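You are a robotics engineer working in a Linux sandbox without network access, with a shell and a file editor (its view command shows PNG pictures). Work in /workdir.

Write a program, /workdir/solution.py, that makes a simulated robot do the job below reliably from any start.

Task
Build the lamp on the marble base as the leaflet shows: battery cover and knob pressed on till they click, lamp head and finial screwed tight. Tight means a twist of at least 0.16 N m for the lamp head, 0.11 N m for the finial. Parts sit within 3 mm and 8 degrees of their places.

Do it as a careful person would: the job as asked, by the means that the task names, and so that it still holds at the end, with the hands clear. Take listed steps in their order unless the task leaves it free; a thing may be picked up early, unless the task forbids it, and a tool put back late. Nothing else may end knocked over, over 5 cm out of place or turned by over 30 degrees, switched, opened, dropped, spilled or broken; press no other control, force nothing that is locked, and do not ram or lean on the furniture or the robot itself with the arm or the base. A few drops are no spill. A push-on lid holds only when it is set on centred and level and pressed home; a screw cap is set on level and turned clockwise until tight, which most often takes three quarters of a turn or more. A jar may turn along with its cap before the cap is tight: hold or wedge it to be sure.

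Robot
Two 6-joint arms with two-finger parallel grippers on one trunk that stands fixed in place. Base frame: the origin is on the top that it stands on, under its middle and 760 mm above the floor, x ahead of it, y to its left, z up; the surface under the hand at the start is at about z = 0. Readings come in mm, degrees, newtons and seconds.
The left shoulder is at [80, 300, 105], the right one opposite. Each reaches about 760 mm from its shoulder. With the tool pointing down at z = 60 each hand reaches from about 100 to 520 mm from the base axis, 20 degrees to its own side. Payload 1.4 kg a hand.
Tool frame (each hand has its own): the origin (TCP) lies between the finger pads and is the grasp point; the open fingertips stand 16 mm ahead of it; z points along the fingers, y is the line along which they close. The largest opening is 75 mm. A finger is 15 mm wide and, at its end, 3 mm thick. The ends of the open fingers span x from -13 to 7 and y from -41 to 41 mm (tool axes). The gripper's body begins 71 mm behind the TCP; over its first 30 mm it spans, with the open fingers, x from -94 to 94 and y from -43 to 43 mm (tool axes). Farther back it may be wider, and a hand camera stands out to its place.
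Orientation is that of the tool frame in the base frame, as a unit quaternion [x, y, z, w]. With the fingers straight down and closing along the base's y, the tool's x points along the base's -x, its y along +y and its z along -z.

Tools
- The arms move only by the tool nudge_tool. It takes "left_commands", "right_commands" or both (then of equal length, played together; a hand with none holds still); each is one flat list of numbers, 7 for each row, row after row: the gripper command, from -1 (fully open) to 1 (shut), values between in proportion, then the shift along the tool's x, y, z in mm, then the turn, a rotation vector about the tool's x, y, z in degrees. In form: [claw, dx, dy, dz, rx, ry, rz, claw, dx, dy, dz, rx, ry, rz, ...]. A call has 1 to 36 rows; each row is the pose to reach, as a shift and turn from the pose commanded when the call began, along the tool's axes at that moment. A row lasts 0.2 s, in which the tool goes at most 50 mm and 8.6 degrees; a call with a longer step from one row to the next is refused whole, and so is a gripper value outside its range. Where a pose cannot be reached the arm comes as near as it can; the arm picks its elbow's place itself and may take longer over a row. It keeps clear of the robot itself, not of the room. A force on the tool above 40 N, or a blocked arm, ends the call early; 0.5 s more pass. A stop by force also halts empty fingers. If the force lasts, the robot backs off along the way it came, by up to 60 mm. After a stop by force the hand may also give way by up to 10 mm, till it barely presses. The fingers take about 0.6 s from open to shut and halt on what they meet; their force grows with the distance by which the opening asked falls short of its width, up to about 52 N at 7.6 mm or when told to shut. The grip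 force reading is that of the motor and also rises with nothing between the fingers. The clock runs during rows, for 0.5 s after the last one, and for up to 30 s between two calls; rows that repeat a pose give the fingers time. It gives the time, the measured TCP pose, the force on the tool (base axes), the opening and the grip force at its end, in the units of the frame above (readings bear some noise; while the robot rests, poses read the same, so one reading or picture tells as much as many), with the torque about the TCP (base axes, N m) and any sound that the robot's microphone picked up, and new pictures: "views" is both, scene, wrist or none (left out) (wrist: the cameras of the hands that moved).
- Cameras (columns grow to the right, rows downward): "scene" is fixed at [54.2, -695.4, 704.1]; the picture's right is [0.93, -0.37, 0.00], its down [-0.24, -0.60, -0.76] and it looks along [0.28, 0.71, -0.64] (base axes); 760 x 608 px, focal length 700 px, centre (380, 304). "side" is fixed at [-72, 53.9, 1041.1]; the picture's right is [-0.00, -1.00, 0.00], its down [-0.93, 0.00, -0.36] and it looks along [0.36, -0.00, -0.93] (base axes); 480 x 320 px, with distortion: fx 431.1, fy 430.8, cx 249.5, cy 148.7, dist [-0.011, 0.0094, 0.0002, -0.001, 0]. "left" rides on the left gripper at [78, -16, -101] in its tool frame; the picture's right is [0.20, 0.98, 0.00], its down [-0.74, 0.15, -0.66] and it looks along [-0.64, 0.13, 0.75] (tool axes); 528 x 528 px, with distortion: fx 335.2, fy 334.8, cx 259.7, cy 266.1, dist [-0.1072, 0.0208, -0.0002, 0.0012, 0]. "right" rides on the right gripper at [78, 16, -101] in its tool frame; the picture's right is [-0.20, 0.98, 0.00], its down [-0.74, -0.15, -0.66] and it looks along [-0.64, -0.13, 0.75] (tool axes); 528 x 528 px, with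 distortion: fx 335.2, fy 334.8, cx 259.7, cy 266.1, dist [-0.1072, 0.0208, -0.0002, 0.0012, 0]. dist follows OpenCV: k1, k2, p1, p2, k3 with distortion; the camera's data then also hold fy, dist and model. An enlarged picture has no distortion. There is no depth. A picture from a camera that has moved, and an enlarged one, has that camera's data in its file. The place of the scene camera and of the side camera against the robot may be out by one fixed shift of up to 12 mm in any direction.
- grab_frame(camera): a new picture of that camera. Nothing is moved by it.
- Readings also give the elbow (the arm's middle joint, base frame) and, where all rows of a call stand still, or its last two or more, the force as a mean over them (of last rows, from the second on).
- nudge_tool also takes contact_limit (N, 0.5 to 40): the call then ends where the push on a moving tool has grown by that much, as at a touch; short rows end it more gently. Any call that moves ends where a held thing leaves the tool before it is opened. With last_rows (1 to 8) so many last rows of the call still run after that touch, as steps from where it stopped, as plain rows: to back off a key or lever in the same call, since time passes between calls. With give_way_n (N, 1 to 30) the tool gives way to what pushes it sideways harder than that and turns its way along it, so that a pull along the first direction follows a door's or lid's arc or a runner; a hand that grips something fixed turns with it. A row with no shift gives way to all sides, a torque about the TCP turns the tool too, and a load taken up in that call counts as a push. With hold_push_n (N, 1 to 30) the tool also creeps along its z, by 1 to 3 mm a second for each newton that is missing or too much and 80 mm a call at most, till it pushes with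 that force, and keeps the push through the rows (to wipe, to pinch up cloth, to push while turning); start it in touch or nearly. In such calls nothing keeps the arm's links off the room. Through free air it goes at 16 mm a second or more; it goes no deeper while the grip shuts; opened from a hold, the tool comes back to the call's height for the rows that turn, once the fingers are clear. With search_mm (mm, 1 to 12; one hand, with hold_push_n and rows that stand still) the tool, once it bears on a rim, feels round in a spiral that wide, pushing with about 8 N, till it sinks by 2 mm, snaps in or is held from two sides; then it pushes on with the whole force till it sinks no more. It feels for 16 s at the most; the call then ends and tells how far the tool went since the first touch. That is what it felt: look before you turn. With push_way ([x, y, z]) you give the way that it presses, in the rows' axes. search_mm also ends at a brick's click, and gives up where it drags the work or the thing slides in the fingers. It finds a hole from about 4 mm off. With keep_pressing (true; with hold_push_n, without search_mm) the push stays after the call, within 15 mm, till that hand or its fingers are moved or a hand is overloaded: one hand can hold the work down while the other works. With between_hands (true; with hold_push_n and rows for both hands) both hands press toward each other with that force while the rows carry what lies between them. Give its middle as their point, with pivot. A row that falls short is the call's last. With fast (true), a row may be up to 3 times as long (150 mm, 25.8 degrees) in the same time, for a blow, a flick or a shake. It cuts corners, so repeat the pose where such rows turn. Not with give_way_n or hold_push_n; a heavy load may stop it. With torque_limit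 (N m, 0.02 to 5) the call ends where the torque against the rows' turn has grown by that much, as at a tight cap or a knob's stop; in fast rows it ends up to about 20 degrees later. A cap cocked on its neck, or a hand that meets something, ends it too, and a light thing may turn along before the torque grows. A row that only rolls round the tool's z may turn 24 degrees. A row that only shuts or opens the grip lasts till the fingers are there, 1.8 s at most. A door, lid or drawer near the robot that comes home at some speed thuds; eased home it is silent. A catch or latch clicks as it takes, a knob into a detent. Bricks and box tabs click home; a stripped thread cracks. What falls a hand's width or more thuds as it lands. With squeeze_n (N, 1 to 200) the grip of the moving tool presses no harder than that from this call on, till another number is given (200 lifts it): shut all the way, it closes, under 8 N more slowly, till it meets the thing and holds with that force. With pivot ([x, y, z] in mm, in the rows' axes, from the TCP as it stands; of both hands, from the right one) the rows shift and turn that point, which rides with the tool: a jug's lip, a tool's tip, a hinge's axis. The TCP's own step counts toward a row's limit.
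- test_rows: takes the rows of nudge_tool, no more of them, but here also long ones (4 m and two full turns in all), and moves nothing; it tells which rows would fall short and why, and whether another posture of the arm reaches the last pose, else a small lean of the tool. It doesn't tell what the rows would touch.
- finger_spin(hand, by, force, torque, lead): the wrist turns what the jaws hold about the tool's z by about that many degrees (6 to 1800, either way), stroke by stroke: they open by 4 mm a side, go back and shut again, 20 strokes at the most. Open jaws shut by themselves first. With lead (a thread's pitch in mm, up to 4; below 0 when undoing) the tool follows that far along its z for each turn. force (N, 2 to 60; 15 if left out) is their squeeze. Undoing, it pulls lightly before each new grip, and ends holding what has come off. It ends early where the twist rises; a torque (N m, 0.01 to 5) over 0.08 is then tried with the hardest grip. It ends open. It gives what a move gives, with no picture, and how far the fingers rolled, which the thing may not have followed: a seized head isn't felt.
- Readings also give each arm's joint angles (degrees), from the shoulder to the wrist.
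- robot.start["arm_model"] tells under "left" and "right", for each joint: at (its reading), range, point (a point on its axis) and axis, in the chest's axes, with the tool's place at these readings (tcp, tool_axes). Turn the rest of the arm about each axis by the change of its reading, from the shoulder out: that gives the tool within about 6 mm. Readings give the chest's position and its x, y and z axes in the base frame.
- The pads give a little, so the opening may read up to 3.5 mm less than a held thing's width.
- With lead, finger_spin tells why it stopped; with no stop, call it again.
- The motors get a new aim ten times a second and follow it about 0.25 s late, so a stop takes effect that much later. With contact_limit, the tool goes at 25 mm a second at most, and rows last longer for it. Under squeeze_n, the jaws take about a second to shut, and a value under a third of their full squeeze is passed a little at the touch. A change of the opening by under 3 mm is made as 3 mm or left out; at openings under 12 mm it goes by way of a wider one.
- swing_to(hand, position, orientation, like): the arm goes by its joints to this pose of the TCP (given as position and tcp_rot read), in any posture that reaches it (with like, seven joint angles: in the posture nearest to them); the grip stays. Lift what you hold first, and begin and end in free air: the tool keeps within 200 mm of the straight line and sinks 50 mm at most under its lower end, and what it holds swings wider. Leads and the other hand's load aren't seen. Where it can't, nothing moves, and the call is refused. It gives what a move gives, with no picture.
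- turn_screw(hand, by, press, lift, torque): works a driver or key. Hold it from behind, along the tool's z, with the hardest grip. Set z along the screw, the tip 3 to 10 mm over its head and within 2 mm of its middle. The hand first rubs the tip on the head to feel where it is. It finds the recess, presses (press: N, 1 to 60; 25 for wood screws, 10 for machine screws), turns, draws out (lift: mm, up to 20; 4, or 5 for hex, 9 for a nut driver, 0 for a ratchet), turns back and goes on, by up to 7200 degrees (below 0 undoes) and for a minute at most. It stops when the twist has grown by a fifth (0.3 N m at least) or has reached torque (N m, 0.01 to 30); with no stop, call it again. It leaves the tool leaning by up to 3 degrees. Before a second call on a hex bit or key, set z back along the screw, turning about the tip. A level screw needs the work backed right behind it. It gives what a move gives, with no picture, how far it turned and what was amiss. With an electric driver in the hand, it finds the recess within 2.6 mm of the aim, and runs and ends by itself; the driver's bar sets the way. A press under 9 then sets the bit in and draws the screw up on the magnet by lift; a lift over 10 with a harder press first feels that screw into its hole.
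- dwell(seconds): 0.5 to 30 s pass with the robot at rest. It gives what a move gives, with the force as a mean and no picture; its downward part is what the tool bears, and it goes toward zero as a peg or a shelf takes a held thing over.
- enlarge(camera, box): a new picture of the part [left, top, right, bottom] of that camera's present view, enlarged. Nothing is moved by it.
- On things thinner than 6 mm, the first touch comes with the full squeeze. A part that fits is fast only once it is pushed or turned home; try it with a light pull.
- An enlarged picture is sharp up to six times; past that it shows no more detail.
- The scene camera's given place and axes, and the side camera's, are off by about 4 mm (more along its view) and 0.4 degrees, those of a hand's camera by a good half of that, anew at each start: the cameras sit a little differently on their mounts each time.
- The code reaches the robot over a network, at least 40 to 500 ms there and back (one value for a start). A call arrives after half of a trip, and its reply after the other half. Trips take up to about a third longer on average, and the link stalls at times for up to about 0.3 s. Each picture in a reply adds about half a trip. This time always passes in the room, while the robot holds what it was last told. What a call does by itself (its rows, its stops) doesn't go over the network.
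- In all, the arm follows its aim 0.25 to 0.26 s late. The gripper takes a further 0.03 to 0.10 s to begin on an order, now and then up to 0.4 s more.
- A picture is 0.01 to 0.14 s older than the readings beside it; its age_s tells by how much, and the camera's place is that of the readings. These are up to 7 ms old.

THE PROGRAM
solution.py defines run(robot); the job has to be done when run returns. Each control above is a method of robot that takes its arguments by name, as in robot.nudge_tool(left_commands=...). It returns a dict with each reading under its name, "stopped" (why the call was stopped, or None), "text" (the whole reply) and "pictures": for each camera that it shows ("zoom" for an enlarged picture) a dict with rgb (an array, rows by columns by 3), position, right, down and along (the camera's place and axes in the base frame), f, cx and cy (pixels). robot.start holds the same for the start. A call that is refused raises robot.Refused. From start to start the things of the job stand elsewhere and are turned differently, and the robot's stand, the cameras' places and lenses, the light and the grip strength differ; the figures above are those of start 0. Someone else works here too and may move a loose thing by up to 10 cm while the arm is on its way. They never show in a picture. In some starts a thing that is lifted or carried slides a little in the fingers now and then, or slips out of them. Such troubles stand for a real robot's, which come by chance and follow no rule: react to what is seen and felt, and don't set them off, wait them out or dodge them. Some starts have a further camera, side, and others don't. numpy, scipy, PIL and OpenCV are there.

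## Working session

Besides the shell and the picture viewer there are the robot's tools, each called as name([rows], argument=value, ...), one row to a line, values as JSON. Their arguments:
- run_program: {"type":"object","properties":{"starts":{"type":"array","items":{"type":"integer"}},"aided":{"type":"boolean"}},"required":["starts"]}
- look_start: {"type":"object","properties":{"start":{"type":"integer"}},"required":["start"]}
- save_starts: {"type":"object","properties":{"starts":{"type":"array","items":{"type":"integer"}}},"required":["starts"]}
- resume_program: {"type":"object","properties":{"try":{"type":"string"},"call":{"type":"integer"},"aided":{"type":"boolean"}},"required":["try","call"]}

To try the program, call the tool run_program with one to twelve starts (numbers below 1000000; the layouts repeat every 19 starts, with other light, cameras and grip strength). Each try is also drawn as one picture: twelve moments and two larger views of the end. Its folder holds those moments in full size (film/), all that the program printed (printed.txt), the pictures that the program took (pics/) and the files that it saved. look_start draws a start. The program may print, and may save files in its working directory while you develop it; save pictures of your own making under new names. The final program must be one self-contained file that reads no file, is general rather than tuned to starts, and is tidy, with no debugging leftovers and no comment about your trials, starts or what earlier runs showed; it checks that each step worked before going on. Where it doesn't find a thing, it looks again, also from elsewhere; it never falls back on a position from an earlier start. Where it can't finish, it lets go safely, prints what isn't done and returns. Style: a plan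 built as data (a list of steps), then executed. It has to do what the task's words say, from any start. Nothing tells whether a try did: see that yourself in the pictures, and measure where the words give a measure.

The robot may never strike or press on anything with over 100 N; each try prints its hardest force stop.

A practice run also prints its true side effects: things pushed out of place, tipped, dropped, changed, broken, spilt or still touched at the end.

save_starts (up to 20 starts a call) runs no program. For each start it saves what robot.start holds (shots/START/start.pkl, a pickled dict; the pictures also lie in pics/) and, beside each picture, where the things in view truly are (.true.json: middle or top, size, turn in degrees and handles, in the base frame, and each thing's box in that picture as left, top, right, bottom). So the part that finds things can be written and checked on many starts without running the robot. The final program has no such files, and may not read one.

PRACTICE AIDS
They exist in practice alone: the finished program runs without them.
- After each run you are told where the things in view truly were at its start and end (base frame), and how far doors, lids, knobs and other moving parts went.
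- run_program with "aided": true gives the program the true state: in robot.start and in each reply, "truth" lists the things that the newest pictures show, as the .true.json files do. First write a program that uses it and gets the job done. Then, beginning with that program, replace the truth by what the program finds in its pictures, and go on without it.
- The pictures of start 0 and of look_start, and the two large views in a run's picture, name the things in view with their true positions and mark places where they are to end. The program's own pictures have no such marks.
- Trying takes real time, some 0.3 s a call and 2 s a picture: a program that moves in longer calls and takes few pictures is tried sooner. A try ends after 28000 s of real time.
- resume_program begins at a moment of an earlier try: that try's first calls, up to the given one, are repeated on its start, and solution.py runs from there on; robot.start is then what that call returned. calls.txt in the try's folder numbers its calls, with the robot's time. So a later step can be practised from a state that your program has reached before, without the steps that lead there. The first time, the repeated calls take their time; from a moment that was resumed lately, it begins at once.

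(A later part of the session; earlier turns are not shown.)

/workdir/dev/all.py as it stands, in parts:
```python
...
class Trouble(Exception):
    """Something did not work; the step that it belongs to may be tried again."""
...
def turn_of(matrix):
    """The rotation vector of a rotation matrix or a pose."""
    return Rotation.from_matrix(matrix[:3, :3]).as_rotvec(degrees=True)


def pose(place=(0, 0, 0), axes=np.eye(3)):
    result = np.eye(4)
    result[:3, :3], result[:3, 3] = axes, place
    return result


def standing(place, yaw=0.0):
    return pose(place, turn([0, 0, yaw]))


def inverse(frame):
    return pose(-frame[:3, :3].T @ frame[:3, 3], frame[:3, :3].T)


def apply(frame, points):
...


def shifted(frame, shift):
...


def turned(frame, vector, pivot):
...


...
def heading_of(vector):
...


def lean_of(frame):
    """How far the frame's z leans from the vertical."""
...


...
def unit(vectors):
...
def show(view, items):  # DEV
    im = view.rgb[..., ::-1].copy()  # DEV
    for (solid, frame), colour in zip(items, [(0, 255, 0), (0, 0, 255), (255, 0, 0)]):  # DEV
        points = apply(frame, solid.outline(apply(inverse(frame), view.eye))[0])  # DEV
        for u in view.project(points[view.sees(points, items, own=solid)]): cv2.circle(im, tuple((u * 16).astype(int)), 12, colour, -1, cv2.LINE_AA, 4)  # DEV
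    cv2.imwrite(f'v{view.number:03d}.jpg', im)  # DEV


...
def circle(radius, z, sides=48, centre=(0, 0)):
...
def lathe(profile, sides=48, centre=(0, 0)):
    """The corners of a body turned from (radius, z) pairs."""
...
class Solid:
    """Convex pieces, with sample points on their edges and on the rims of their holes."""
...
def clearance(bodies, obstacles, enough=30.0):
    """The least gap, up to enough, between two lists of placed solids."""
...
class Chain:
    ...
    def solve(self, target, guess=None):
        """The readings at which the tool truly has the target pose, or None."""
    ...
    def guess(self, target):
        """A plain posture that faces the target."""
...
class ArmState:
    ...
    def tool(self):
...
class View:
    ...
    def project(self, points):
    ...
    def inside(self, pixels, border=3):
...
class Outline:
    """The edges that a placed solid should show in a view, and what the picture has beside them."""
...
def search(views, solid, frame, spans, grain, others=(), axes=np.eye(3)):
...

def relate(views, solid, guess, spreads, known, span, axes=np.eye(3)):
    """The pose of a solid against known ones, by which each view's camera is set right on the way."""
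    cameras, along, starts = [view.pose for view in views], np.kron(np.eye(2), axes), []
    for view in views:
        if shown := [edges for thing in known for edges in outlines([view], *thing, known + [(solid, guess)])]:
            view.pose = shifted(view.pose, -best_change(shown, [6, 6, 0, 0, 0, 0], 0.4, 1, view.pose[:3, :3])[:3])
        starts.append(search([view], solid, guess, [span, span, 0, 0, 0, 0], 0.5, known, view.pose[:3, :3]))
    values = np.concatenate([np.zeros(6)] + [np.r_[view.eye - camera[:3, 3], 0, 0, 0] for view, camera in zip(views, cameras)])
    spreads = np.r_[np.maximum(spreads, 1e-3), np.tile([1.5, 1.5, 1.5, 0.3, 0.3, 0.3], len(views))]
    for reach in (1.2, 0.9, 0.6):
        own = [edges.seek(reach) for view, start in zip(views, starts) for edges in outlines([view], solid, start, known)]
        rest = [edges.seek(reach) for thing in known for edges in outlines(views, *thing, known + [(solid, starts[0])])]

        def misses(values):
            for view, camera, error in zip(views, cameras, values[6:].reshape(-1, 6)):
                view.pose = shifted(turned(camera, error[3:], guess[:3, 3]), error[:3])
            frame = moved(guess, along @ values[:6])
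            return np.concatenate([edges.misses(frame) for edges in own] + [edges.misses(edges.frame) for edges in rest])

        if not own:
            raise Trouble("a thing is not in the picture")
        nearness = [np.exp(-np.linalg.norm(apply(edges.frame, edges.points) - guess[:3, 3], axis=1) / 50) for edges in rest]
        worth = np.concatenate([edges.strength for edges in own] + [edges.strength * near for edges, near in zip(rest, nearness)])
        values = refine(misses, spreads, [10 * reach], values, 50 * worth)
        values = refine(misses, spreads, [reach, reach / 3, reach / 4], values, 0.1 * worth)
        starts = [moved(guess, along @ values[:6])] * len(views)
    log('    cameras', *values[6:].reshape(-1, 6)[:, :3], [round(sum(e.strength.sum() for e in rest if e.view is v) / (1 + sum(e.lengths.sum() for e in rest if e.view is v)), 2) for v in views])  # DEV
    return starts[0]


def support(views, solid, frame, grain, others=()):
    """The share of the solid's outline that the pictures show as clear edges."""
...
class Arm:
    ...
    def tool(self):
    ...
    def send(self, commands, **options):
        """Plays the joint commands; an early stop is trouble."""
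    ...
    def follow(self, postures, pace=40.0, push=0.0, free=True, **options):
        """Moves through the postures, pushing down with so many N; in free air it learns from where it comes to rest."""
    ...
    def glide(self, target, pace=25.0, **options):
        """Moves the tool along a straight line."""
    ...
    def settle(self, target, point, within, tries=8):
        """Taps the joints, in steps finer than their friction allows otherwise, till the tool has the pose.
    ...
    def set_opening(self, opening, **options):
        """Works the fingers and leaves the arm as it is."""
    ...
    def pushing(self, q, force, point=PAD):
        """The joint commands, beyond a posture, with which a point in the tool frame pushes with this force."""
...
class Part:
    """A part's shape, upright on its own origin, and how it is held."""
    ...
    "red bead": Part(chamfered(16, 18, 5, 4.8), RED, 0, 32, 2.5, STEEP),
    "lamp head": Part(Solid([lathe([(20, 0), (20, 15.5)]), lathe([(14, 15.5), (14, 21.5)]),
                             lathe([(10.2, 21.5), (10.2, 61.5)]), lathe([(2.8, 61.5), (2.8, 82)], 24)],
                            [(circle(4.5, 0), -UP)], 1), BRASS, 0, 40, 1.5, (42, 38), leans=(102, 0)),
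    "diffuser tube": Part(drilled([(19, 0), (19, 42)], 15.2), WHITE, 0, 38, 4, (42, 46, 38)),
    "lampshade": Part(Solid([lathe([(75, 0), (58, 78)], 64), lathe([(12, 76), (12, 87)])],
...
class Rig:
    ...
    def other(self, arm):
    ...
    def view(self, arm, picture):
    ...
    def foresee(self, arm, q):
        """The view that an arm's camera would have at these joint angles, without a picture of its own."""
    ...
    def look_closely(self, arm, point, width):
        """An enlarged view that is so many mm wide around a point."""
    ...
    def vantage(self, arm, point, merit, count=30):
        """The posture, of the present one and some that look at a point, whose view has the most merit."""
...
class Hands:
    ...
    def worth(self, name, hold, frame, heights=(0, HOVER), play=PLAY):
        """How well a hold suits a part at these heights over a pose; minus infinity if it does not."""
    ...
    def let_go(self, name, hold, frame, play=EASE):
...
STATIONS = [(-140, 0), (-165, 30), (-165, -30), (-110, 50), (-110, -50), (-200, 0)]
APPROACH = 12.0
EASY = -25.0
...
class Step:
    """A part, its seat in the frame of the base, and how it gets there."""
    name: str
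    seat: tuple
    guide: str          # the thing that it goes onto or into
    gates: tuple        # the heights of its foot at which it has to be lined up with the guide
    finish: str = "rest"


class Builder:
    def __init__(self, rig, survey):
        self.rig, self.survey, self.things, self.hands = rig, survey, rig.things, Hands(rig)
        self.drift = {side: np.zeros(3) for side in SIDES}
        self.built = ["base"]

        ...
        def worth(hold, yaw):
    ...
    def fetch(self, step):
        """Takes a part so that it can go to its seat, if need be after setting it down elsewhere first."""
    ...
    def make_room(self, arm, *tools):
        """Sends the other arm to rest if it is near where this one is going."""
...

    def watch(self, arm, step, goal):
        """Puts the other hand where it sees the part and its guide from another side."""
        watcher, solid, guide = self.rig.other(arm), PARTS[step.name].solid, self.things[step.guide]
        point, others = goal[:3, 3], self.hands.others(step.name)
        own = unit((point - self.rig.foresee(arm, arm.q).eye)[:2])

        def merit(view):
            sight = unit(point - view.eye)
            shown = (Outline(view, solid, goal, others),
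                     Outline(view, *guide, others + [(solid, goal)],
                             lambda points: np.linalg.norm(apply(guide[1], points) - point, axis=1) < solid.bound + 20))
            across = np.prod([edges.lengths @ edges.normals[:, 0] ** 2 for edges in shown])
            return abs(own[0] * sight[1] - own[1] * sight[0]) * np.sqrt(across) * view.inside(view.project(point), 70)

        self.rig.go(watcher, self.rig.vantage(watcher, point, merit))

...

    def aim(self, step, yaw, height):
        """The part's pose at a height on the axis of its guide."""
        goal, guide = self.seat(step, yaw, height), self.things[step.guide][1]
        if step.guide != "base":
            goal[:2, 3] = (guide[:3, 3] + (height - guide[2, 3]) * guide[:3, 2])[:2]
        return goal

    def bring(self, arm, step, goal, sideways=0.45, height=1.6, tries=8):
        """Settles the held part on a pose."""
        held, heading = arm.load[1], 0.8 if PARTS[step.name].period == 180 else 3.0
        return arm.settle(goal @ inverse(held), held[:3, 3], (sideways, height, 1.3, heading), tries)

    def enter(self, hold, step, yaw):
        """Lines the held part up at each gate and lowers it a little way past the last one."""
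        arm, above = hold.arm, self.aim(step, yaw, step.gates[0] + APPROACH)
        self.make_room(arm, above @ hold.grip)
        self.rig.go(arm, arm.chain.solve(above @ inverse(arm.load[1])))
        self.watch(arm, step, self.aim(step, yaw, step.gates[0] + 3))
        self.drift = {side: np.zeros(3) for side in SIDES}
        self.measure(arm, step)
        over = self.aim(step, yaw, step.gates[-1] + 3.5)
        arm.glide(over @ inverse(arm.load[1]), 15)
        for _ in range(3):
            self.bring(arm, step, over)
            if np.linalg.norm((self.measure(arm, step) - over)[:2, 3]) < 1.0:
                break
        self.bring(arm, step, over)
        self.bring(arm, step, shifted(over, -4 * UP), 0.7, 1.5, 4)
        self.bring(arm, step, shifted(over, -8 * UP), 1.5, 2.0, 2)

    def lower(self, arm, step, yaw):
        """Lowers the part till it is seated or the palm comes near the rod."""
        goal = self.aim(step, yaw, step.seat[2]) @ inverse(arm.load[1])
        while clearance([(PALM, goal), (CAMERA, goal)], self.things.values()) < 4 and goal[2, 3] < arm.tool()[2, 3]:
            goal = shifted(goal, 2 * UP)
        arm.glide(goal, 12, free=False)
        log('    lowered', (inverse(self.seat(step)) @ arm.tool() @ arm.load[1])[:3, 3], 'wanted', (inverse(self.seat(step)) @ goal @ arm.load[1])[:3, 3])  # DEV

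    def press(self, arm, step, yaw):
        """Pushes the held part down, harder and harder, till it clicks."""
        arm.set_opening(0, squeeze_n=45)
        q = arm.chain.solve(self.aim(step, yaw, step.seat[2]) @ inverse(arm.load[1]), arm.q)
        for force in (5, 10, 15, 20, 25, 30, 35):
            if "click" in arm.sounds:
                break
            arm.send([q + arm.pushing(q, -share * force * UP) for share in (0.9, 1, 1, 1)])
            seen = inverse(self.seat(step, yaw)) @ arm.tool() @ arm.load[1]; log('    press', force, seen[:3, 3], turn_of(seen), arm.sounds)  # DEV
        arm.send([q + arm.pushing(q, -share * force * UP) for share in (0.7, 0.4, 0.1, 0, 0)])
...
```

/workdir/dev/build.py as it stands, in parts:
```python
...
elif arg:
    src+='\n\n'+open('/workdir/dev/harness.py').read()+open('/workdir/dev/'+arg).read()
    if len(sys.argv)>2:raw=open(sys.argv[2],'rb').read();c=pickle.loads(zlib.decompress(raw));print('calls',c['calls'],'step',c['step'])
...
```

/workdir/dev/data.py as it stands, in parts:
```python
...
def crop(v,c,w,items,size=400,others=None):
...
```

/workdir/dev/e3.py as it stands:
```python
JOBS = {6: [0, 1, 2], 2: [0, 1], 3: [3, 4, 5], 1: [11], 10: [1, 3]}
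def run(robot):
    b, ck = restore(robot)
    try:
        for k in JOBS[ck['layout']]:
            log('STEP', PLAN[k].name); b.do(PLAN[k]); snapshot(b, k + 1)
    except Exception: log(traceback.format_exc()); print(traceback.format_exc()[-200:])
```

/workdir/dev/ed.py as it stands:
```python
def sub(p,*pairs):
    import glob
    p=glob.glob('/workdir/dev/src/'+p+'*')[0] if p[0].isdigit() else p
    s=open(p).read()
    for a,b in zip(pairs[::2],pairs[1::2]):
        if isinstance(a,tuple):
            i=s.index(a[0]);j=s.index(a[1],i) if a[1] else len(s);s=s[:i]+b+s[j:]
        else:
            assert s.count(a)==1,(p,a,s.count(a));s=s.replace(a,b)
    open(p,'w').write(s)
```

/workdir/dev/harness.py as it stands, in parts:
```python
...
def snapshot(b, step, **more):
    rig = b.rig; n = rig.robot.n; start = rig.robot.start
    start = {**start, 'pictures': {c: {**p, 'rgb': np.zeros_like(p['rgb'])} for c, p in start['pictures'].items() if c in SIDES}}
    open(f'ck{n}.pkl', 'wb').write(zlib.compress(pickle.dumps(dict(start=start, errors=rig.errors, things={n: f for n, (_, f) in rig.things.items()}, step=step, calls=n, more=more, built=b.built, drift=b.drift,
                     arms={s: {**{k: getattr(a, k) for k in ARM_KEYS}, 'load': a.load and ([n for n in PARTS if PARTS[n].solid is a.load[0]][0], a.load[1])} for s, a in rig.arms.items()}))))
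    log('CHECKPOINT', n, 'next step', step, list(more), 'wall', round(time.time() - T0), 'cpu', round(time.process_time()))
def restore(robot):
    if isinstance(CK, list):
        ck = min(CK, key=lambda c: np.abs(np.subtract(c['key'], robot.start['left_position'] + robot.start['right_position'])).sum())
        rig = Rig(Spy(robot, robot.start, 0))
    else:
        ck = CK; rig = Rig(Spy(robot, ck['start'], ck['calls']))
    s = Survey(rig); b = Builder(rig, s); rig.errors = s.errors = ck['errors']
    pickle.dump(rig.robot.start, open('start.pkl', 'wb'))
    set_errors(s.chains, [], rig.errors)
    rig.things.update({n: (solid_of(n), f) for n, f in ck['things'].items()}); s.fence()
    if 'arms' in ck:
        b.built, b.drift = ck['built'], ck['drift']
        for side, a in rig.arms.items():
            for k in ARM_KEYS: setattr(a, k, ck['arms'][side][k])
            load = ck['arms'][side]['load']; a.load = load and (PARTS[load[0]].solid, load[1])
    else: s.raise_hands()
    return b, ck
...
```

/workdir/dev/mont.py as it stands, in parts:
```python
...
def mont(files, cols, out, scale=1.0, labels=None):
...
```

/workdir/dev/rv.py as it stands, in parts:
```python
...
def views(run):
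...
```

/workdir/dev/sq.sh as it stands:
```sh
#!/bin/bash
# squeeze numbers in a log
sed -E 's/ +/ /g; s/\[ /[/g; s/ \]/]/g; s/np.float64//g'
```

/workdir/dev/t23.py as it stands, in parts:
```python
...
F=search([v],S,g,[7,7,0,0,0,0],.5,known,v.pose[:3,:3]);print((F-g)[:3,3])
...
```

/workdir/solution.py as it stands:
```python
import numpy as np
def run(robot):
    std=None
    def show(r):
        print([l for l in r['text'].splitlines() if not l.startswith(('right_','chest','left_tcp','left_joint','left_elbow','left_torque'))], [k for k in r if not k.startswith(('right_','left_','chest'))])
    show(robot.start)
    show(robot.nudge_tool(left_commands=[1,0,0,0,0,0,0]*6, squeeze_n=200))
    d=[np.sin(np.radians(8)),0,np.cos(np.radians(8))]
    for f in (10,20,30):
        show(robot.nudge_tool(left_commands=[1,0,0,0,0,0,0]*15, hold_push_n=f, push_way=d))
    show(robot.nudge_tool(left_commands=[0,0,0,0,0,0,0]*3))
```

View /workdir/dev/m.jpg

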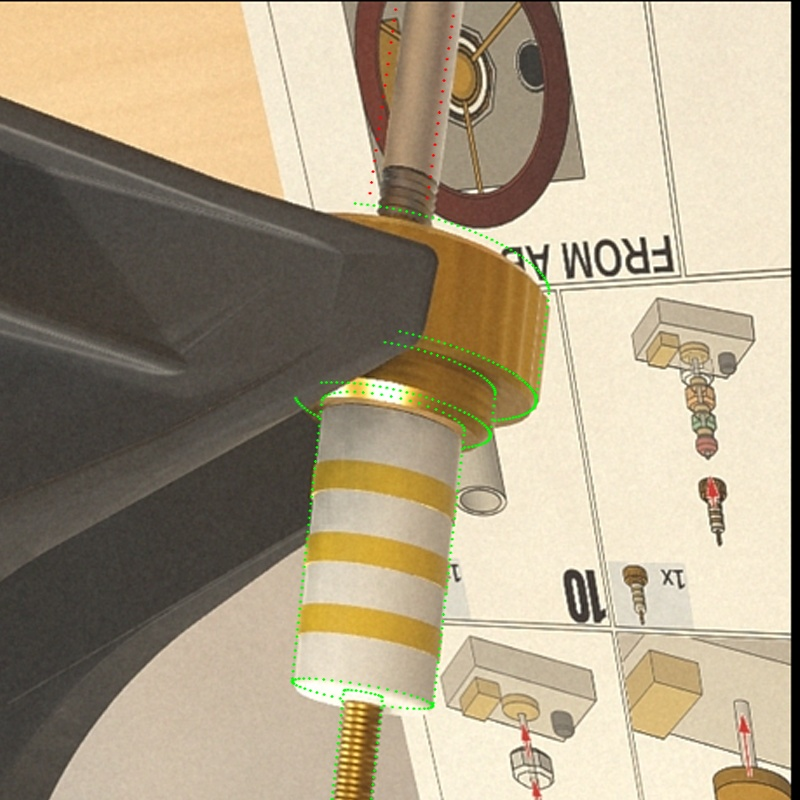

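```bash
cd /workdir/dev && export OMP_NUM_THREADS=1; pkill -f d4.py; python3 - <<'E'
from ed import sub
sub('35',('        self.heights = np.linalg.norm(np.tensordot','        return self\n\n    def seek'),
'''        through = np.tensordot(near, through, 1)
        self.heights = np.linalg.norm(through, axis=2)
        padded = np.pad(through, ((0, 0), (aside, aside), (0, 0)), "edge")
        shading = (padded[:, 2 * aside:] + padded[:, :-2 * aside]) / 2
        crisp = np.clip(((through - shading) * through).sum(2) / 0.6, 0, self.heights ** 2)
        clutter = near @ (across ** 2 + down ** 2).sum(2)
        self.clarity = crisp / (clutter + FAINT_EDGE ** 2) * self.heights / (self.heights + CLEAR_EDGE)
''')
E
python3 t23.py | ./sq.sh | head -2; python3 - <<'E'
import json,glob
f=sorted(glob.glob('/workdir/shots/1/pics/*scene*.true.json'))[0];d=json.load(open(f))
for t in (d if isinstance(d,list) else d.get('things',d)):print(t.get('name'),t.get('size'),end='; ')
E
cat > t24.py <<'E'
from rv import *
V=views('013_start1');ims=[]
def mk(p):return Solid([lathe([(p[0],0),(p[0],p[1])]),lathe([(p[2],p[1]),(p[2],p[3])]),lathe([(p[4],p[3]),(p[4],p[5])]),lathe([(p[6],p[5]),(p[6],p[7])],24)],[(circle(4.5,0),-UP)],1)
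p=np.array([20,14,14,20,10.2,60,2.8,82.]);S=mk(p);F={}
for n in(3,4,5,6,9,10):
    v=V[n];g=v.things['lamp head'][1] if 'lamp head' in v.things else v.st['right'].tool()@v.held['right']
    if n>8:g=shifted(g,6*UP)
    F[n]=search([v],S,g,[7,7,0,0,0,0],.5,(),v.pose[:3,:3])
for it in range(4):
    for n in F:F[n]=fit([V[n]],S,F[n],[2,2,2,1,1,1],[1,.6])
    for k in range(1,8):
        ds=np.arange(-.9,.91,.3)/(1+it/2);sc=[sum(support([V[n]],T,F[n],.25) for n in F) for T in(mk(p+d*np.eye(8)[k]) for d in ds)];p[k]+=ds[np.argmax(sc)]
    S=mk(p);print(p,max(sc)/6)
mont([crop(V[n],apply(F[n],S.middle),105,[(S,F[n],G)],420,[]) for n in F],3,'m.jpg')
E
python3 t24.py
```

```text
[0.76 0.65 -0.] [16.58 12.35 6.62 18.09 28.53 23.72 25.74 15.61 6.21 11.77 8.61 1.54 2.83]
[0.01 0.15 0.79 0. 0. 0.] 0.10705825539358876 [29.34]
column foot [44.0, 44.0, 12.0]; clear block [52.0, 52.0, 26.0]; spacer ring [24.0, 24.0, 10.0]; amber block [46.0, 46.0, 24.0]; spacer ring [24.0, 24.0, 10.0]; green block [38.0, 38.0, 20.0]; spacer ring [24.0, 24.0, 10.0]; red bead [32.0, 32.0, 18.0]; battery pack [20.0, 52.0, 22.0]; diffuser tube [38.0, 38.0, 42.0]; lampshade [150.0, 150.0, 87.0]; battery cover [29.0, 61.0, 16.0]; dimmer knob [24.0, 24.0, 17.0]; lamp head [40.0, 40.0, 82.0]; finial [23.0, 23.0, 23.0]; lamp parts tray [240.0, 330.0, 11.0]; [20.  14.3 13.7 20.  10.2 60.   2.8 81.1] 0.4934392348391643
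[20.  14.3 13.7 20.2 10.2 60.   2.6 81.1] 0.5126120461348255
[20.   14.15 13.55 20.2  10.2  60.15  2.75 80.95] 0.5149813270306347
[20.   14.15 13.43 20.2  10.2  60.03  2.75 80.95] 0.5282464941058828
```

View /workdir/dev/m.jpg

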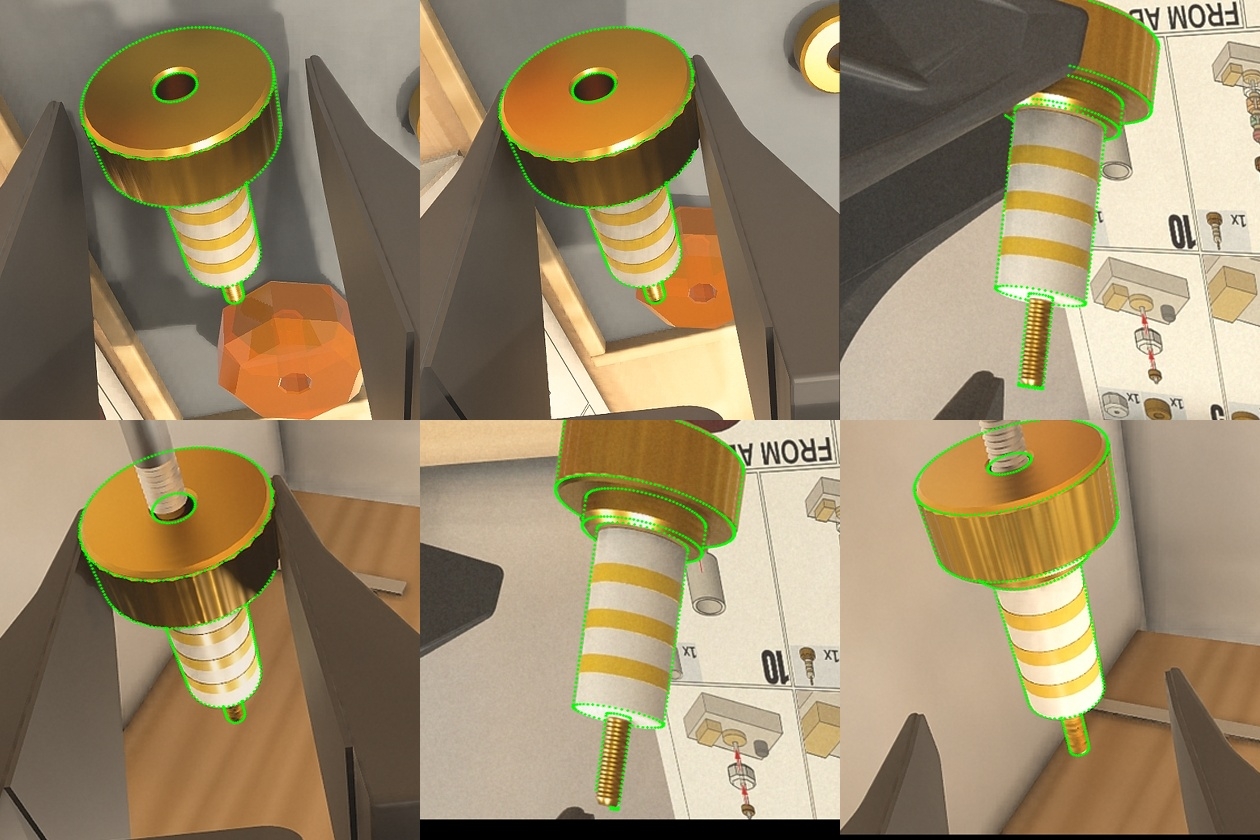

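```bash
cd /workdir/dev && export OMP_NUM_THREADS=1; python3 - <<'E'
from ed import sub
sub('52',('    "lamp head": Part(','    "diffuser tube"'),'''    "lamp head": Part(Solid([lathe([(19, 0), (20, 1), (20, 15.2)]), lathe([(13.6, 15.2), (13.6, 21.2)]),
                             lathe([(10.2, 21.2), (10.2, 61)]), lathe([(2.8, 61), (2.8, 81.2), (2, 82)], 24)],
                            [(circle(4.8, 0), -UP)], 1), BRASS, 0, 40, 1.5, (42, 38), leans=(102, 0)),
''')
sub('35','def relate(views, solid, guess, spreads, known, span, axes=np.eye(3)):','def relate(views, solid, guess, spreads, known, focus, span, axes=np.eye(3)):',
'''"""The pose of a solid against known ones, by which each view's camera is set right on the way."""''','''"""The pose of a solid against known ones, above all near the focus; they set each view's camera right on the way."""''',
'error[3:], guess[:3, 3])','error[3:], focus)','edges.points) - guess[:3, 3], axis=1)','edges.points) - focus, axis=1)')
sub('80','APPROACH = 12.0','APPROACH, GAP = 18.0, 5.0',
'''    finish: str = "rest"
''','''    finish: str = "rest"
    mouth: float = 0.0  # the height, over its foot, of the hole that the guide enters
''',
'''        self.drift = {side: np.zeros(3) for side in SIDES}
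        self.built = ["base"]''','''        self.built, self.eyes = ["base"], []''',
('    def watch(','    def aim('),'''    def lamp(self):
        return [self.things[name] for name in self.built]

    def watch(self, arm, step, goal):
        """Chooses two postures, this arm's own if it will do, from which the part and its guide show from two sides."""
        watcher, solid, lamp = self.rig.other(arm), PARTS[step.name].solid, self.lamp()
        guide, mouth = self.things[step.guide], apply(goal, step.mouth * UP)

        def shows(view):
            shown = (Outline(view, solid, goal, lamp),
                     Outline(view, *guide, lamp + [(solid, goal)],
                             lambda points: np.linalg.norm(apply(guide[1], points) - mouth, axis=1) < 45))
            return np.sqrt(np.prod([edges.lengths @ edges.normals[:, 0] ** 2 for edges in shown]))

        def merit(view):
            across = abs(np.cross(unit((mouth - first.eye) * [1, 1, 0]), unit((mouth - view.eye) * [1, 1, 0]))[2])
            return across * shows(view) * (0.02 + view.inside(view.project(mouth), 70))

        first, self.eyes = self.rig.foresee(arm, arm.q), [(arm, None)]
        for _ in range(2 if step.mouth else 1):
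            self.eyes.append((watcher, self.rig.vantage(watcher, mouth, merit)))
            first = self.rig.foresee(*self.eyes[-1])
            log('    watch', self.eyes[-1][1], first.eye - mouth, 'shows', shows(first))  # DEV

    def sight(self, step, frame, spreads, span, axes=np.eye(3)):
        """A part's pose against the lamp, near where it is thought to be, and how well the pictures show it there."""
        solid, views = PARTS[step.name].solid, []
        self.eyes.reverse()
        for arm, q in self.eyes:
            if q is not None:
                self.rig.go(arm, q)
            views.append(self.rig.look_closely(arm, apply(frame, ((step.mouth + solid.height) / 2 - 18) * UP), 135))
        seen = relate(views, solid, frame, spreads, self.lamp(), apply(frame, step.mouth * UP), span, axes)
        sure = [support([view], solid, seen, 0.4, self.lamp()) for view in views]
        log('    sight', (seen - frame)[:3, 3], turn_of(seen @ inverse(frame)), 'support', np.round(sure, 2), 'off', (inverse(self.seat(step, 0, 0)) @ seen)[:3, 3], 'lean', round(lean_of(seen), 1), [v.number for v in views]); [show(view, [(solid, seen), *self.lamp()]) for view in views]  # DEV
        return seen, max(sure)

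    def measure(self, arm, step):
        """Measures the held part against the lamp."""
        solid, held = arm.load
        seen, sure = self.sight(step, arm.tool() @ held, [2, 2, 2, 1, 3, 1], 8, arm.tool()[:3, :3])
        if sure < BARELY_SEEN:
            raise Trouble(f"the {step.name} is not in the fingers as it should be")
        arm.load = solid, inverse(arm.tool()) @ seen
        return seen

''',
('    def bring(',None),'''    def bring(self, arm, step, goal, sideways=0.45, height=1.6, tries=8):
        """Settles the held part on a pose."""
        held, heading = arm.load[1], 0.8 if PARTS[step.name].period == 180 else 3.0
        return arm.settle(goal @ inverse(held), apply(held, step.mouth * UP), (sideways, height, 1.3, heading), tries)

    def enter(self, hold, step, yaw):
        """Lines the held part up over its guide and lowers it a little way onto it."""
        arm, above = hold.arm, self.aim(step, yaw, step.gates[0] + APPROACH)
        gate, over = (self.aim(step, yaw, step.gates[-1] + gap) for gap in (0, GAP))
        self.make_room(arm, above @ hold.grip)
        self.rig.go(arm, arm.chain.solve(above @ inverse(arm.load[1])))
        if step.mouth:
            arm.glide(shifted(gate, APPROACH * UP) @ inverse(arm.load[1]), 15)
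        self.watch(arm, step, over)
        self.measure(arm, step)
        for _ in range(3):
            arm.glide(over @ inverse(arm.load[1]), 15)
            for _ in range(3):
                self.bring(arm, step, over)
                if np.linalg.norm(apply(inverse(over) @ self.measure(arm, step), step.mouth * UP)[:2]) < 1.0:
                    break
            self.bring(arm, step, over)
            self.bring(arm, step, gate, 0.7, 1.5, 4)
            self.bring(arm, step, shifted(gate, -5 * UP), 1.5, 2.0, 2)
            if apply(inverse(gate), self.measure(arm, step)[:3, 3])[2] < -1.5:
                return
        raise Trouble(f"the {step.name} does not go on")

    def lower(self, arm, step, yaw):
        """Lowers the part till it is seated or the palm comes near the rod."""
        goal = self.aim(step, yaw, step.seat[2]) @ inverse(arm.load[1])
        while clearance([(PALM, goal), (CAMERA, goal)], self.things.values()) < 4 and goal[2, 3] < arm.tool()[2, 3]:
            goal = shifted(goal, 2 * UP)
        arm.glide(goal, 12, free=False)
        log('    lowered', (inverse(self.seat(step)) @ arm.tool() @ arm.load[1])[:3, 3], 'wanted', (inverse(self.seat(step)) @ goal @ arm.load[1])[:3, 3])  # DEV

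    def press(self, arm, step, yaw):
        """Pushes the held part down, harder and harder, till it clicks."""
        arm.set_opening(0, squeeze_n=45)
        q = arm.chain.solve(self.aim(step, yaw, step.seat[2]) @ inverse(arm.load[1]), arm.q)
        for force in (14, 24, 34, 42):
            if "snap" in arm.sounds:
                break
            arm.send([q + arm.pushing(q, -share * force * UP) for share in (0.3, 0.6, 0.85, 1, 1, 1, 0.6, 0.2, 0)])
            log('    press', force, arm.sounds); self.measure(arm, step)  # DEV

    def screw(self, hold, step, yaw):
        arm = hold.arm
        ends = [yaw, yaw]
        for end, change in ((0, 5), (1, -5)) * 24:
            if ends[0] - ends[1] < 120 and self.hands.worth(step.name, hold, self.seat(step, ends[end] + change), (0, 6)) > -20:
                ends[end] += change
        pivot, start = apply(arm.tool() @ inverse(hold.grip), [0, 0, 0]), arm.tool()
        log('    screw', yaw, ends, pivot - self.seat(step)[:3, 3])  # DEV

        def tool_at(angle):
            return standing(pivot, heading_of(self.seat(step, angle)[:3, 0])) @ hold.grip

        def arc(start, by):
            postures, q = [], arm.q
            for angle in np.linspace(0, by, int(abs(by) / 5) + 2)[1:]:
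                postures.append(q := arm.chain.solve(turned(start, angle * UP, pivot), q))
            return postures

        self.make_room(arm, *(tool_at(angle) for angle in np.linspace(*ends, 5)))
        self.eyes = [(each, None) for each in self.rig.arms.values()]
        height = (arm.tool() @ arm.load[1])[2, 3]
        arm.load = None
        for stroke in range(STROKES):
            arm.set_opening(0, squeeze_n=TWIST_SQUEEZE(stroke))
            before = arm.tool()
            postures = arc(before, turn_of(tool_at(ends[1]) @ inverse(before))[2])
            lag = arm.follow(postures, 50, push=1.5, free=False)
            rate = (postures[-1] - postures[-2]) / 5
            change = arm.tool() @ inverse(before)
            drift = apply(change, pivot) - pivot
            centre = np.linalg.solve(np.eye(2) - change[:2, :2], drift[:2])
            log('    STROKE', stroke, 'turned', turn_of(change), 'drift', drift, 'centre', centre, 'twist', round((lag * STIFFNESS) @ rate, 3), 'T', arm.reply[arm.side + '_torque'], 'F', arm.reply[arm.side + '_wrist_force'], arm.reply[arm.side + '_grip_force'], arm.opening, arm.sounds)  # DEV
            if turn_of(change)[2] < -40:
                pivot[:2] += np.clip(0.5 * centre, -1, 1)
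            arm.set_opening(hold.width + PLAY)
            seen, _ = self.sight(step, self.aim(step, yaw, height), [1, 1, 2, 1, 1, 0], 4)
            pivot[2] += seen[2, 3] - height
            height = seen[2, 3]
            arm.follow(arc(tool_at(ends[1]), ends[0] - ends[1]), 50)
            arm.settle(tool_at(ends[0]), PAD, (1.3, 1.5, 1.5, 4), 3)
        return height

    def check(self, step, yaw):
        """Measures how far a part is from its seat."""
        part, seat = PARTS[step.name], self.seat(step, yaw)
        seen, sure = self.sight(step, seat, [1, 1, 2, 1, 1, 5 * (part.period > 0)], 6)
        log('    CHECK', step.name, (seen - seat)[:3, 3], turn_of(seen @ inverse(seat)), sure)  # DEV
        self.things[step.name] = part.solid, seen

    def do(self, step):
        hold, yaw = self.fetch(step)
        hold.arm.sounds = ""
        self.enter(hold, step, yaw)
        if step.finish == "screw":
            self.screw(hold, step, yaw)
        else:
            self.lower(hold.arm, step, yaw)
        if step.finish == "press":
            self.press(hold.arm, step, yaw)
        self.hands.let_go(step.name, hold, self.seat(step, yaw))
        self.check(step, yaw)
        self.built.append(step.name)


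STROKES = 20
def TWIST_SQUEEZE(stroke): return 9
STUD_TOP = 244.0
PLAN = [
    Step("battery pack", (*WELL, 22), "base", (SLAB_TOP,), "press"),
    Step("dimmer knob", (*STEM, 32), "base", (40.5,), "press"),
    Step("battery cover", (*WELL, 32), "base", (44,), "press"),
    Step("column foot", (0, 0, 32), "base", (ROD_TOP,)),
    Step("clear block", (0, 0, 44), "base", (ROD_TOP,)),
    Step("first ring", (0, 0, 70), "base", (ROD_TOP,)),
    Step("amber block", (0, 0, 80), "base", (ROD_TOP,)),
    Step("second ring", (0, 0, 104), "base", (ROD_TOP,)),
    Step("green block", (0, 0, 114), "base", (ROD_TOP,)),
    Step("third ring", (0, 0, 134), "base", (ROD_TOP,)),
    Step("red bead", (0, 0, 144), "base", (ROD_TOP,)),
    Step("lamp head", (0, 0, 162), "base", (ROD_TOP,), "screw"),
    Step("diffuser tube", (0, 0, 177.5), "lamp head", (STUD_TOP, 183)),
    Step("lampshade", (0, 0, 147), "lamp head", (STUD_TOP, 168), mouth=76),
    Step("finial", (0, 0, 234), "lamp head", (STUD_TOP,), "screw"),
]
''')
sub('00',"[(0, 255, 0), (0, 0, 255), (255, 0, 0)]","[(0, 255, 0)] + [(0, 0, 255)] * 20")
sub('harness.py',"built=b.built, drift=b.drift,","built=b.built, layout=b.layout,","b.built, b.drift = ck['built'], ck['drift']","b.built = ck['built']","rig.errors = s.errors = ck['errors']","rig.errors = s.errors = ck['errors']; b.layout = ck['layout']")
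E
python3 -c "import load"; (nohup python3 d4.py 8 9 11 12 2 $(seq 3 7) > a.txt 2>&1 &) ; python3 d4.py 0 1 10 $(seq 13 15) > b.txt; cat a.txt b.txt
```

```text
8 93  batp 0/27 dimk 34/32 batc 65/27 colf 70/23 cleb 40/18 ambb 52/0 greb 52/0 firr 73/32 secr 67/32 thir 65/32 redb 56/28 lamh 49/23 dift 41/18 !!6 laml 56/21 finf 35/45
9 92  batp 0/25 dimk 54/24 batc 68/22 colf 72/24 cleb 50/20 ambb 62/0 greb 53/0 firr 75/42 secr 72/42 thir 70/42 redb 68/34 lamh 56/24 dift 73/17 laml 67/0 finf 59/39
11 94  batp 0/19 dimk 63/21 batc 68/22 colf 78/26 cleb 33/20 ambb 52/9 greb 51/0 firr 67/37 secr 67/37 thir 65/37 redb 66/32 lamh 59/16 dift 71/25 laml 67/7 finf 62/40
12 89  batp 0/22 dimk 66/29 batc 74/20 colf 86/27 cleb 46/21 ambb 62/0 greb 58/0 firr 79/38 secr 76/38 thir 63/38 redb 66/35 lamh 62/25 dift 77/20 laml 67/0 finf 55/46
2 86  batp 0/24(lying 1.0) dimk 38/23 batc 74/18 colf 79/27 cleb 40/22 ambb 57/0 greb 52/0 firr 68/35 secr 67/35 thir 62/35 redb 70/35 lamh 69/19 dift 77/17 laml 64/0 finf 61/41
0 89  batp 0/26 dimk 62/22 batc 76/23 colf 81/22 cleb 45/20 ambb 61/0 greb 55/0 firr 78/27 secr 69/27 thir 67/27 redb 71/29 lamh 69/17 dift 76/19 laml 68/0 finf 55/43
1 93  batp 0/22 dimk 63/20 batc 75/18 colf 85/24 cleb 45/15 ambb 59/0 greb 55/0 firr 78/44 secr 68/44 thir 60/44 redb 69/34 lamh 61/18 dift 79/16 laml 69/0 finf 67/43
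10 86  batp 0/30 dimk 57/22 batc 75/21 colf 82/23 cleb 43/21 ambb 59/0 greb 55/0 firr 75/35 secr 71/35 thir 68/35 redb 64/28 lamh 65/28 dift 70/20 laml 68/14 finf 64/38
13 79  batp 0/0 dimk 53/33 batc 70/20 colf 84/21 cleb 48/15 ambb 62/0 greb 56/0 firr 76/29 secr 75/29 thir 65/29 redb 70/0 lamh 56/26 dift 81/16 laml 65/0 finf 60/47
14 91  batp 0/25 dimk 51/24 batc 76/21 colf 82/26 cleb 47/22 ambb 63/0 greb 56/0 firr 76/36 secr 72/36 thir 68/36 redb 64/32 lamh 59/18 dift 80/18 laml 67/0 finf 64/45
15 85  batp 0/23 dimk 63/23 batc 69/28 colf 76/32 cleb 50/19 ambb 58/0 greb 60/0 firr 78/31 secr 77/31 thir 72/31 redb 72/32 lamh 71/30 dift 78/21 laml 68/0 finf 64/51
```

```bash
cd /workdir/dev && export OMP_NUM_THREADS=1; (nohup python3 d4.py 16 17 18 > b.txt 2>&1 &) ; sed -i '1s/.*/JOBS = {0: [0, 1, 2], 1: range(3, 11), 15: [11, 12, 13], 14: [11]}/' e3.py; python3 build.py e3.py
```

```text
1815 lines
```

run_program(starts=[0,1,15,14])

```text
start 0: the program ran to its end; ended at 97 s after 49 calls; force stops 0; side effects: none; picture: runs/015_start0/film.png
truly, at the start (base frame, mm): column foot middle [285.0, -199.0, 11.0], turned -108.0 degrees; clear block middle [306.0, -280.0, 18.0], turned -95.0 degrees; spacer ring middle [321.0, -136.0, 10.0], turned -129.0 degrees; amber block middle [505.0, -103.0, 17.0], turned -84.0 degrees; spacer ring middle [378.0, -343.0, 5.0], turned 149.0 degrees; green block middle [433.0, -123.0, 15.0], turned 26.0 degrees; spacer ring middle [510.0, -325.0, 5.0], turned 60.0 degrees; red bead middle [477.0, -250.0, 14.0], turned 95.0 degrees; battery pack middle [291.0, 356.0, 16.0], turned -123.0 degrees; diffuser tube middle [230.0, 194.0, 26.0], turned -84.0 degrees; lampshade middle [417.0, 283.0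, 49.0], turned -84.0 degrees; battery cover middle [283.0, 280.0, 13.0], turned 151.0 degrees; dimmer knob middle [202.0, 418.0, 9.0], turned -60.0 degrees; lamp head middle [424.0, -219.0, 19.0], turned -23.0 degrees; finial middle [209.0, 262.0, 17.0], turned -108.0 degrees; lamp parts tray middle [342.0, 276.0, 6.0], turned -84.0 degrees
truly, at the end (base frame, mm): column foot middle [285.0, -199.0, 11.0], turned -108.0 degrees; clear block middle [306.0, -280.0, 18.0], turned -95.0 degrees; spacer ring middle [321.0, -136.0, 10.0], turned -129.0 degrees; amber block middle [505.0, -103.0, 17.0], turned -84.0 degrees; spacer ring middle [378.0, -343.0, 5.0], turned 149.0 degrees; green block middle [433.0, -123.0, 15.0], turned 26.0 degrees; spacer ring middle [510.0, -325.0, 5.0], turned 60.0 degrees; red bead middle [477.0, -250.0, 14.0], turned 95.0 degrees; battery pack middle [414.0, -2.0, 31.0], turned -84.0 degrees; diffuser tube middle [230.0, 194.0, 26.0], turned -84.0 degrees; lampshade middle [417.0, 283.0, 49.0], turned -84.0 degrees; battery cover middle [283.0, 280.0, 13.0], turned 151.0 degrees; dimmer knob middle [258.0, 460.0, 9.0], turned -60.0 degrees; lamp head middle [424.0, -219.0, 19.0], turned -23.0 degrees; finial middle [209.0, 262.0, 17.0], turned -108.0 degrees; lamp parts tray middle [404.0, -187.0, 6.0], turned -84.0 degrees
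old.grip, 1.5 * UP))
                      ~~~~~~~~~~~^^^^^^^^^^^^^^
  File "solution.py", line 1435, in locate
    raise Lost(name, frame[:3, 3])
<run_path>.Lost: the dimmer knob is not where it was

start 1: the program ran to its end; ended at 18 s after 7 calls; force stops 0; side effects: none; picture: runs/015_start1/film.png
truly, at the start (base frame, mm): column foot middle [184.0, -163.0, 11.0], turned -93.0 degrees; clear block middle [234.0, -246.0, 18.0], turned -127.0 degrees; spacer ring middle [230.0, -317.0, 5.0], turned -37.0 degrees; amber block middle [408.0, -102.0, 17.0], turned -93.0 degrees; spacer ring middle [347.0, -162.0, 10.0], turned -38.0 degrees; green block middle [247.0, -82.0, 15.0], turned 20.0 degrees; spacer ring middle [359.0, -326.0, 5.0], turned -122.0 degrees; red bead middle [428.0, -260.0, 14.0], turned -72.0 degrees; battery pack middle [297.0, 384.0, 16.0], turned -9.0 degrees; diffuser tube middle [196.0, 237.0, 26.0], turned -93.0 degrees; lampshade middle [394.0, 296.0, 49.0], turned -93.0 degrees; battery cover middle [265.0, 251.0, 13.0], turned -5.0 degrees; dimmer knob middle [229.0, 453.0, 9.0], turned 99.0 degrees; lamp head middle [411.0, -162.0, 19.0], turned 25.0 degrees; finial middle [225.0, 335.0, 17.0], turned 98.0 degrees; lamp parts tray middle [319.0, 300.0, 6.0], turned -93.0 degrees
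truly, at the end (base frame, mm): column foot middle [184.0, -163.0, 11.0], turned -93.0 degrees; clear block middle [234.0, -246.0, 18.0], turned -127.0 degrees; spacer ring middle [230.0, -317.0, 5.0], turned -37.0 degrees; amber block middle [408.0, -102.0, 17.0], turned -93.0 degrees; spacer ring middle [347.0, -162.0, 10.0], turned -38.0 degrees; green block middle [247.0, -82.0, 15.0], turned 20.0 degrees; spacer ring middle [359.0, -326.0, 5.0], turned -122.0 degrees; red bead middle [428.0, -260.0, 14.0], turned -72.0 degrees; battery pack middle [297.0, 384.0, 16.0], turned -9.0 degrees; diffuser tube middle [196.0, 237.0, 26.0], turned -93.0 degrees; lampshade middle [394.0, 296.0, 49.0], turned -93.0 degrees; battery cover middle [265.0, 251.0, 13.0], turned -5.0 degrees; dimmer knob middle [229.0, 453.0, 9.0], turned 99.0 degrees; lamp head middle [411.0, -162.0, 19.0], turned 25.0 degrees; finial middle [225.0, 335.0, 17.0], turned 98.0 degrees; lamp parts tray middle [294.0, -169.0, 6.0], turned -93.0 degrees
else 40.0)
               ~~~~~~~~~~^^^^^^^^^^^
  File "solution.py", line 1097, in route
    raise Trouble(f"the {arm.side} arm finds no free way")
<run_path>.Trouble: the left arm finds no free way

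start 15: the program ran to its end; ended at 191 s after 105 calls; force stops 0; side effects: lamp head is still touched; picture: runs/015_start15/film.png
truly, at the start (base frame, mm): column foot middle [254.0, -397.0, 6.0], turned -170.0 degrees; clear block middle [243.0, -164.0, 18.0], turned -57.0 degrees; spacer ring middle [257.0, -267.0, 10.0], turned -37.0 degrees; amber block middle [490.0, -389.0, 12.0], turned 59.0 degrees; spacer ring middle [392.0, -389.0, 5.0], turned 73.0 degrees; green block middle [326.0, -185.0, 15.0], turned 168.0 degrees; spacer ring middle [469.0, -152.0, 10.0], turned 114.0 degrees; red bead middle [370.0, -251.0, 14.0], turned 147.0 degrees; battery pack middle [291.0, 248.0, 16.0], turned 8.0 degrees; diffuser tube middle [246.0, 141.0, 26.0], turned -44.0 degrees; lampshade middle [429.0, 232.0, 49.0], turned -88.0 degrees; battery cover middle [304.0, 175.0, 13.0], turned 0.0 degrees; dimmer knob middle [299.0, 378.0, 9.0], turned 36.0 degrees; lamp head middle [445.0, -246.0, 19.0], turned -11.0 degrees; finial middle [213.0, 236.0, 17.0], turned -123.0 degrees; lamp parts tray middle [373.0, -241.0, 6.0], turned -88.0 degrees
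truly, at the end (base frame, mm): column foot middle [254.0, -397.0, 6.0], turned -170.0 degrees; clear block middle [243.0, -164.0, 18.0], turned -57.0 degrees; spacer ring middle [257.0, -267.0, 10.0], turned -37.0 degrees; amber block middle [490.0, -389.0, 12.0], turned 59.0 degrees; spacer ring middle [392.0, -389.0, 5.0], turned 73.0 degrees; green block middle [326.0, -185.0, 15.0], turned 168.0 degrees; spacer ring middle [469.0, -152.0, 10.0], turned 114.0 degrees; red bead middle [370.0, -251.0, 14.0], turned 147.0 degrees; battery pack middle [291.0, 248.0, 16.0], turned 8.0 degrees; diffuser tube middle [246.0, 141.0, 26.0], turned -44.0 degrees; lampshade middle [429.0, 232.0, 49.0], turned -88.0 degrees; battery cover middle [304.0, 175.0, 13.0], turned 0.0 degrees; dimmer knob middle [299.0, 378.0, 9.0], turned 36.0 degrees; lamp head middle [393.0, -5.0, 207.0], turned -142.0 degrees; finial middle [213.0, 236.0, 17.0], turned -123.0 degrees; marble lamp base middle [393.0, -5.0, 85.0], turned -87.0 degrees
side} arm was stopped: {self.reply['stopped']}")
<run_path>.Trouble: the right arm was stopped: stopped in row 4 (right hand): the held thing left the tool; the commanded pose is now the measured one

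start 14: the program ran to its end; ended at 400 s after 183 calls; force stops 0; side effects: none; picture: runs/015_start14/film.png
truly, at the start (base frame, mm): column foot middle [305.0, -286.0, 11.0], turned -84.0 degrees; clear block middle [385.0, -281.0, 18.0], turned -60.0 degrees; spacer ring middle [294.0, -236.0, 10.0], turned -9.0 degrees; amber block middle [494.0, -201.0, 17.0], turned 73.0 degrees; spacer ring middle [423.0, -424.0, 5.0], turned -100.0 degrees; green block middle [360.0, -214.0, 15.0], turned 8.0 degrees; spacer ring middle [283.0, -437.0, 5.0], turned -115.0 degrees; red bead middle [562.0, -407.0, 9.0], turned 167.0 degrees; battery pack middle [279.0, 253.0, 16.0], turned -18.0 degrees; diffuser tube middle [239.0, 95.0, 26.0], turned -71.0 degrees; lampshade middle [432.0, 227.0, 49.0], turned 2.0 degrees; battery cover middle [291.0, 156.0, 13.0], turned -5.0 degrees; dimmer knob middle [226.0, 279.0, 14.0], turned -149.0 degrees; lamp head middle [518.0, -286.0, 19.0], turned 153.0 degrees; finial middle [216.0, 217.0, 17.0], turned -29.0 degrees; lamp parts tray middle [414.0, -274.0, 6.0], turned -84.0 degrees
truly, at the end (base frame, mm): column foot middle [305.0, -286.0, 11.0], turned -84.0 degrees; clear block middle [385.0, -281.0, 18.0], turned -60.0 degrees; spacer ring middle [294.0, -236.0, 10.0], turned -9.0 degrees; amber block middle [494.0, -201.0, 17.0], turned 73.0 degrees; spacer ring middle [423.0, -424.0, 5.0], turned -100.0 degrees; green block middle [360.0, -214.0, 15.0], turned 8.0 degrees; spacer ring middle [283.0, -437.0, 5.0], turned -115.0 degrees; red bead middle [562.0, -407.0, 9.0], turned 167.0 degrees; lampshade middle [432.0, 227.0, 49.0], turned 2.0 degrees; dimmer knob middle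 [226.0, 279.0, 14.0], turned -149.0 degrees; lamp head middle [418.0, -37.0, 203.0], turned -115.0 degrees; finial middle [216.0, 217.0, 17.0], turned -29.0 degrees; marble lamp base middle [418.0, -37.0, 85.0], turned -84.0 degrees; leaflet middle [654.0, -2.0, 133.0], turned -84.0 degrees; lamp parts tray middle [363.0, 193.0, 6.0], turned -84.0 degrees; lamp parts tray middle [414.0, -274.0, 6.0], turned -84.0 degrees
truly, parts that move: kettle lid turns from 0 (shut) to 82 (open) degrees: -0 at the start, -0 to -0 on the way, -0 at the end
.array([self.q, *postures])
ValueError: setting an array element with a sequence. The requested array has an inhomogeneous shape after 1 dimensions. The detected shape was (22,) + inhomogeneous part.
```

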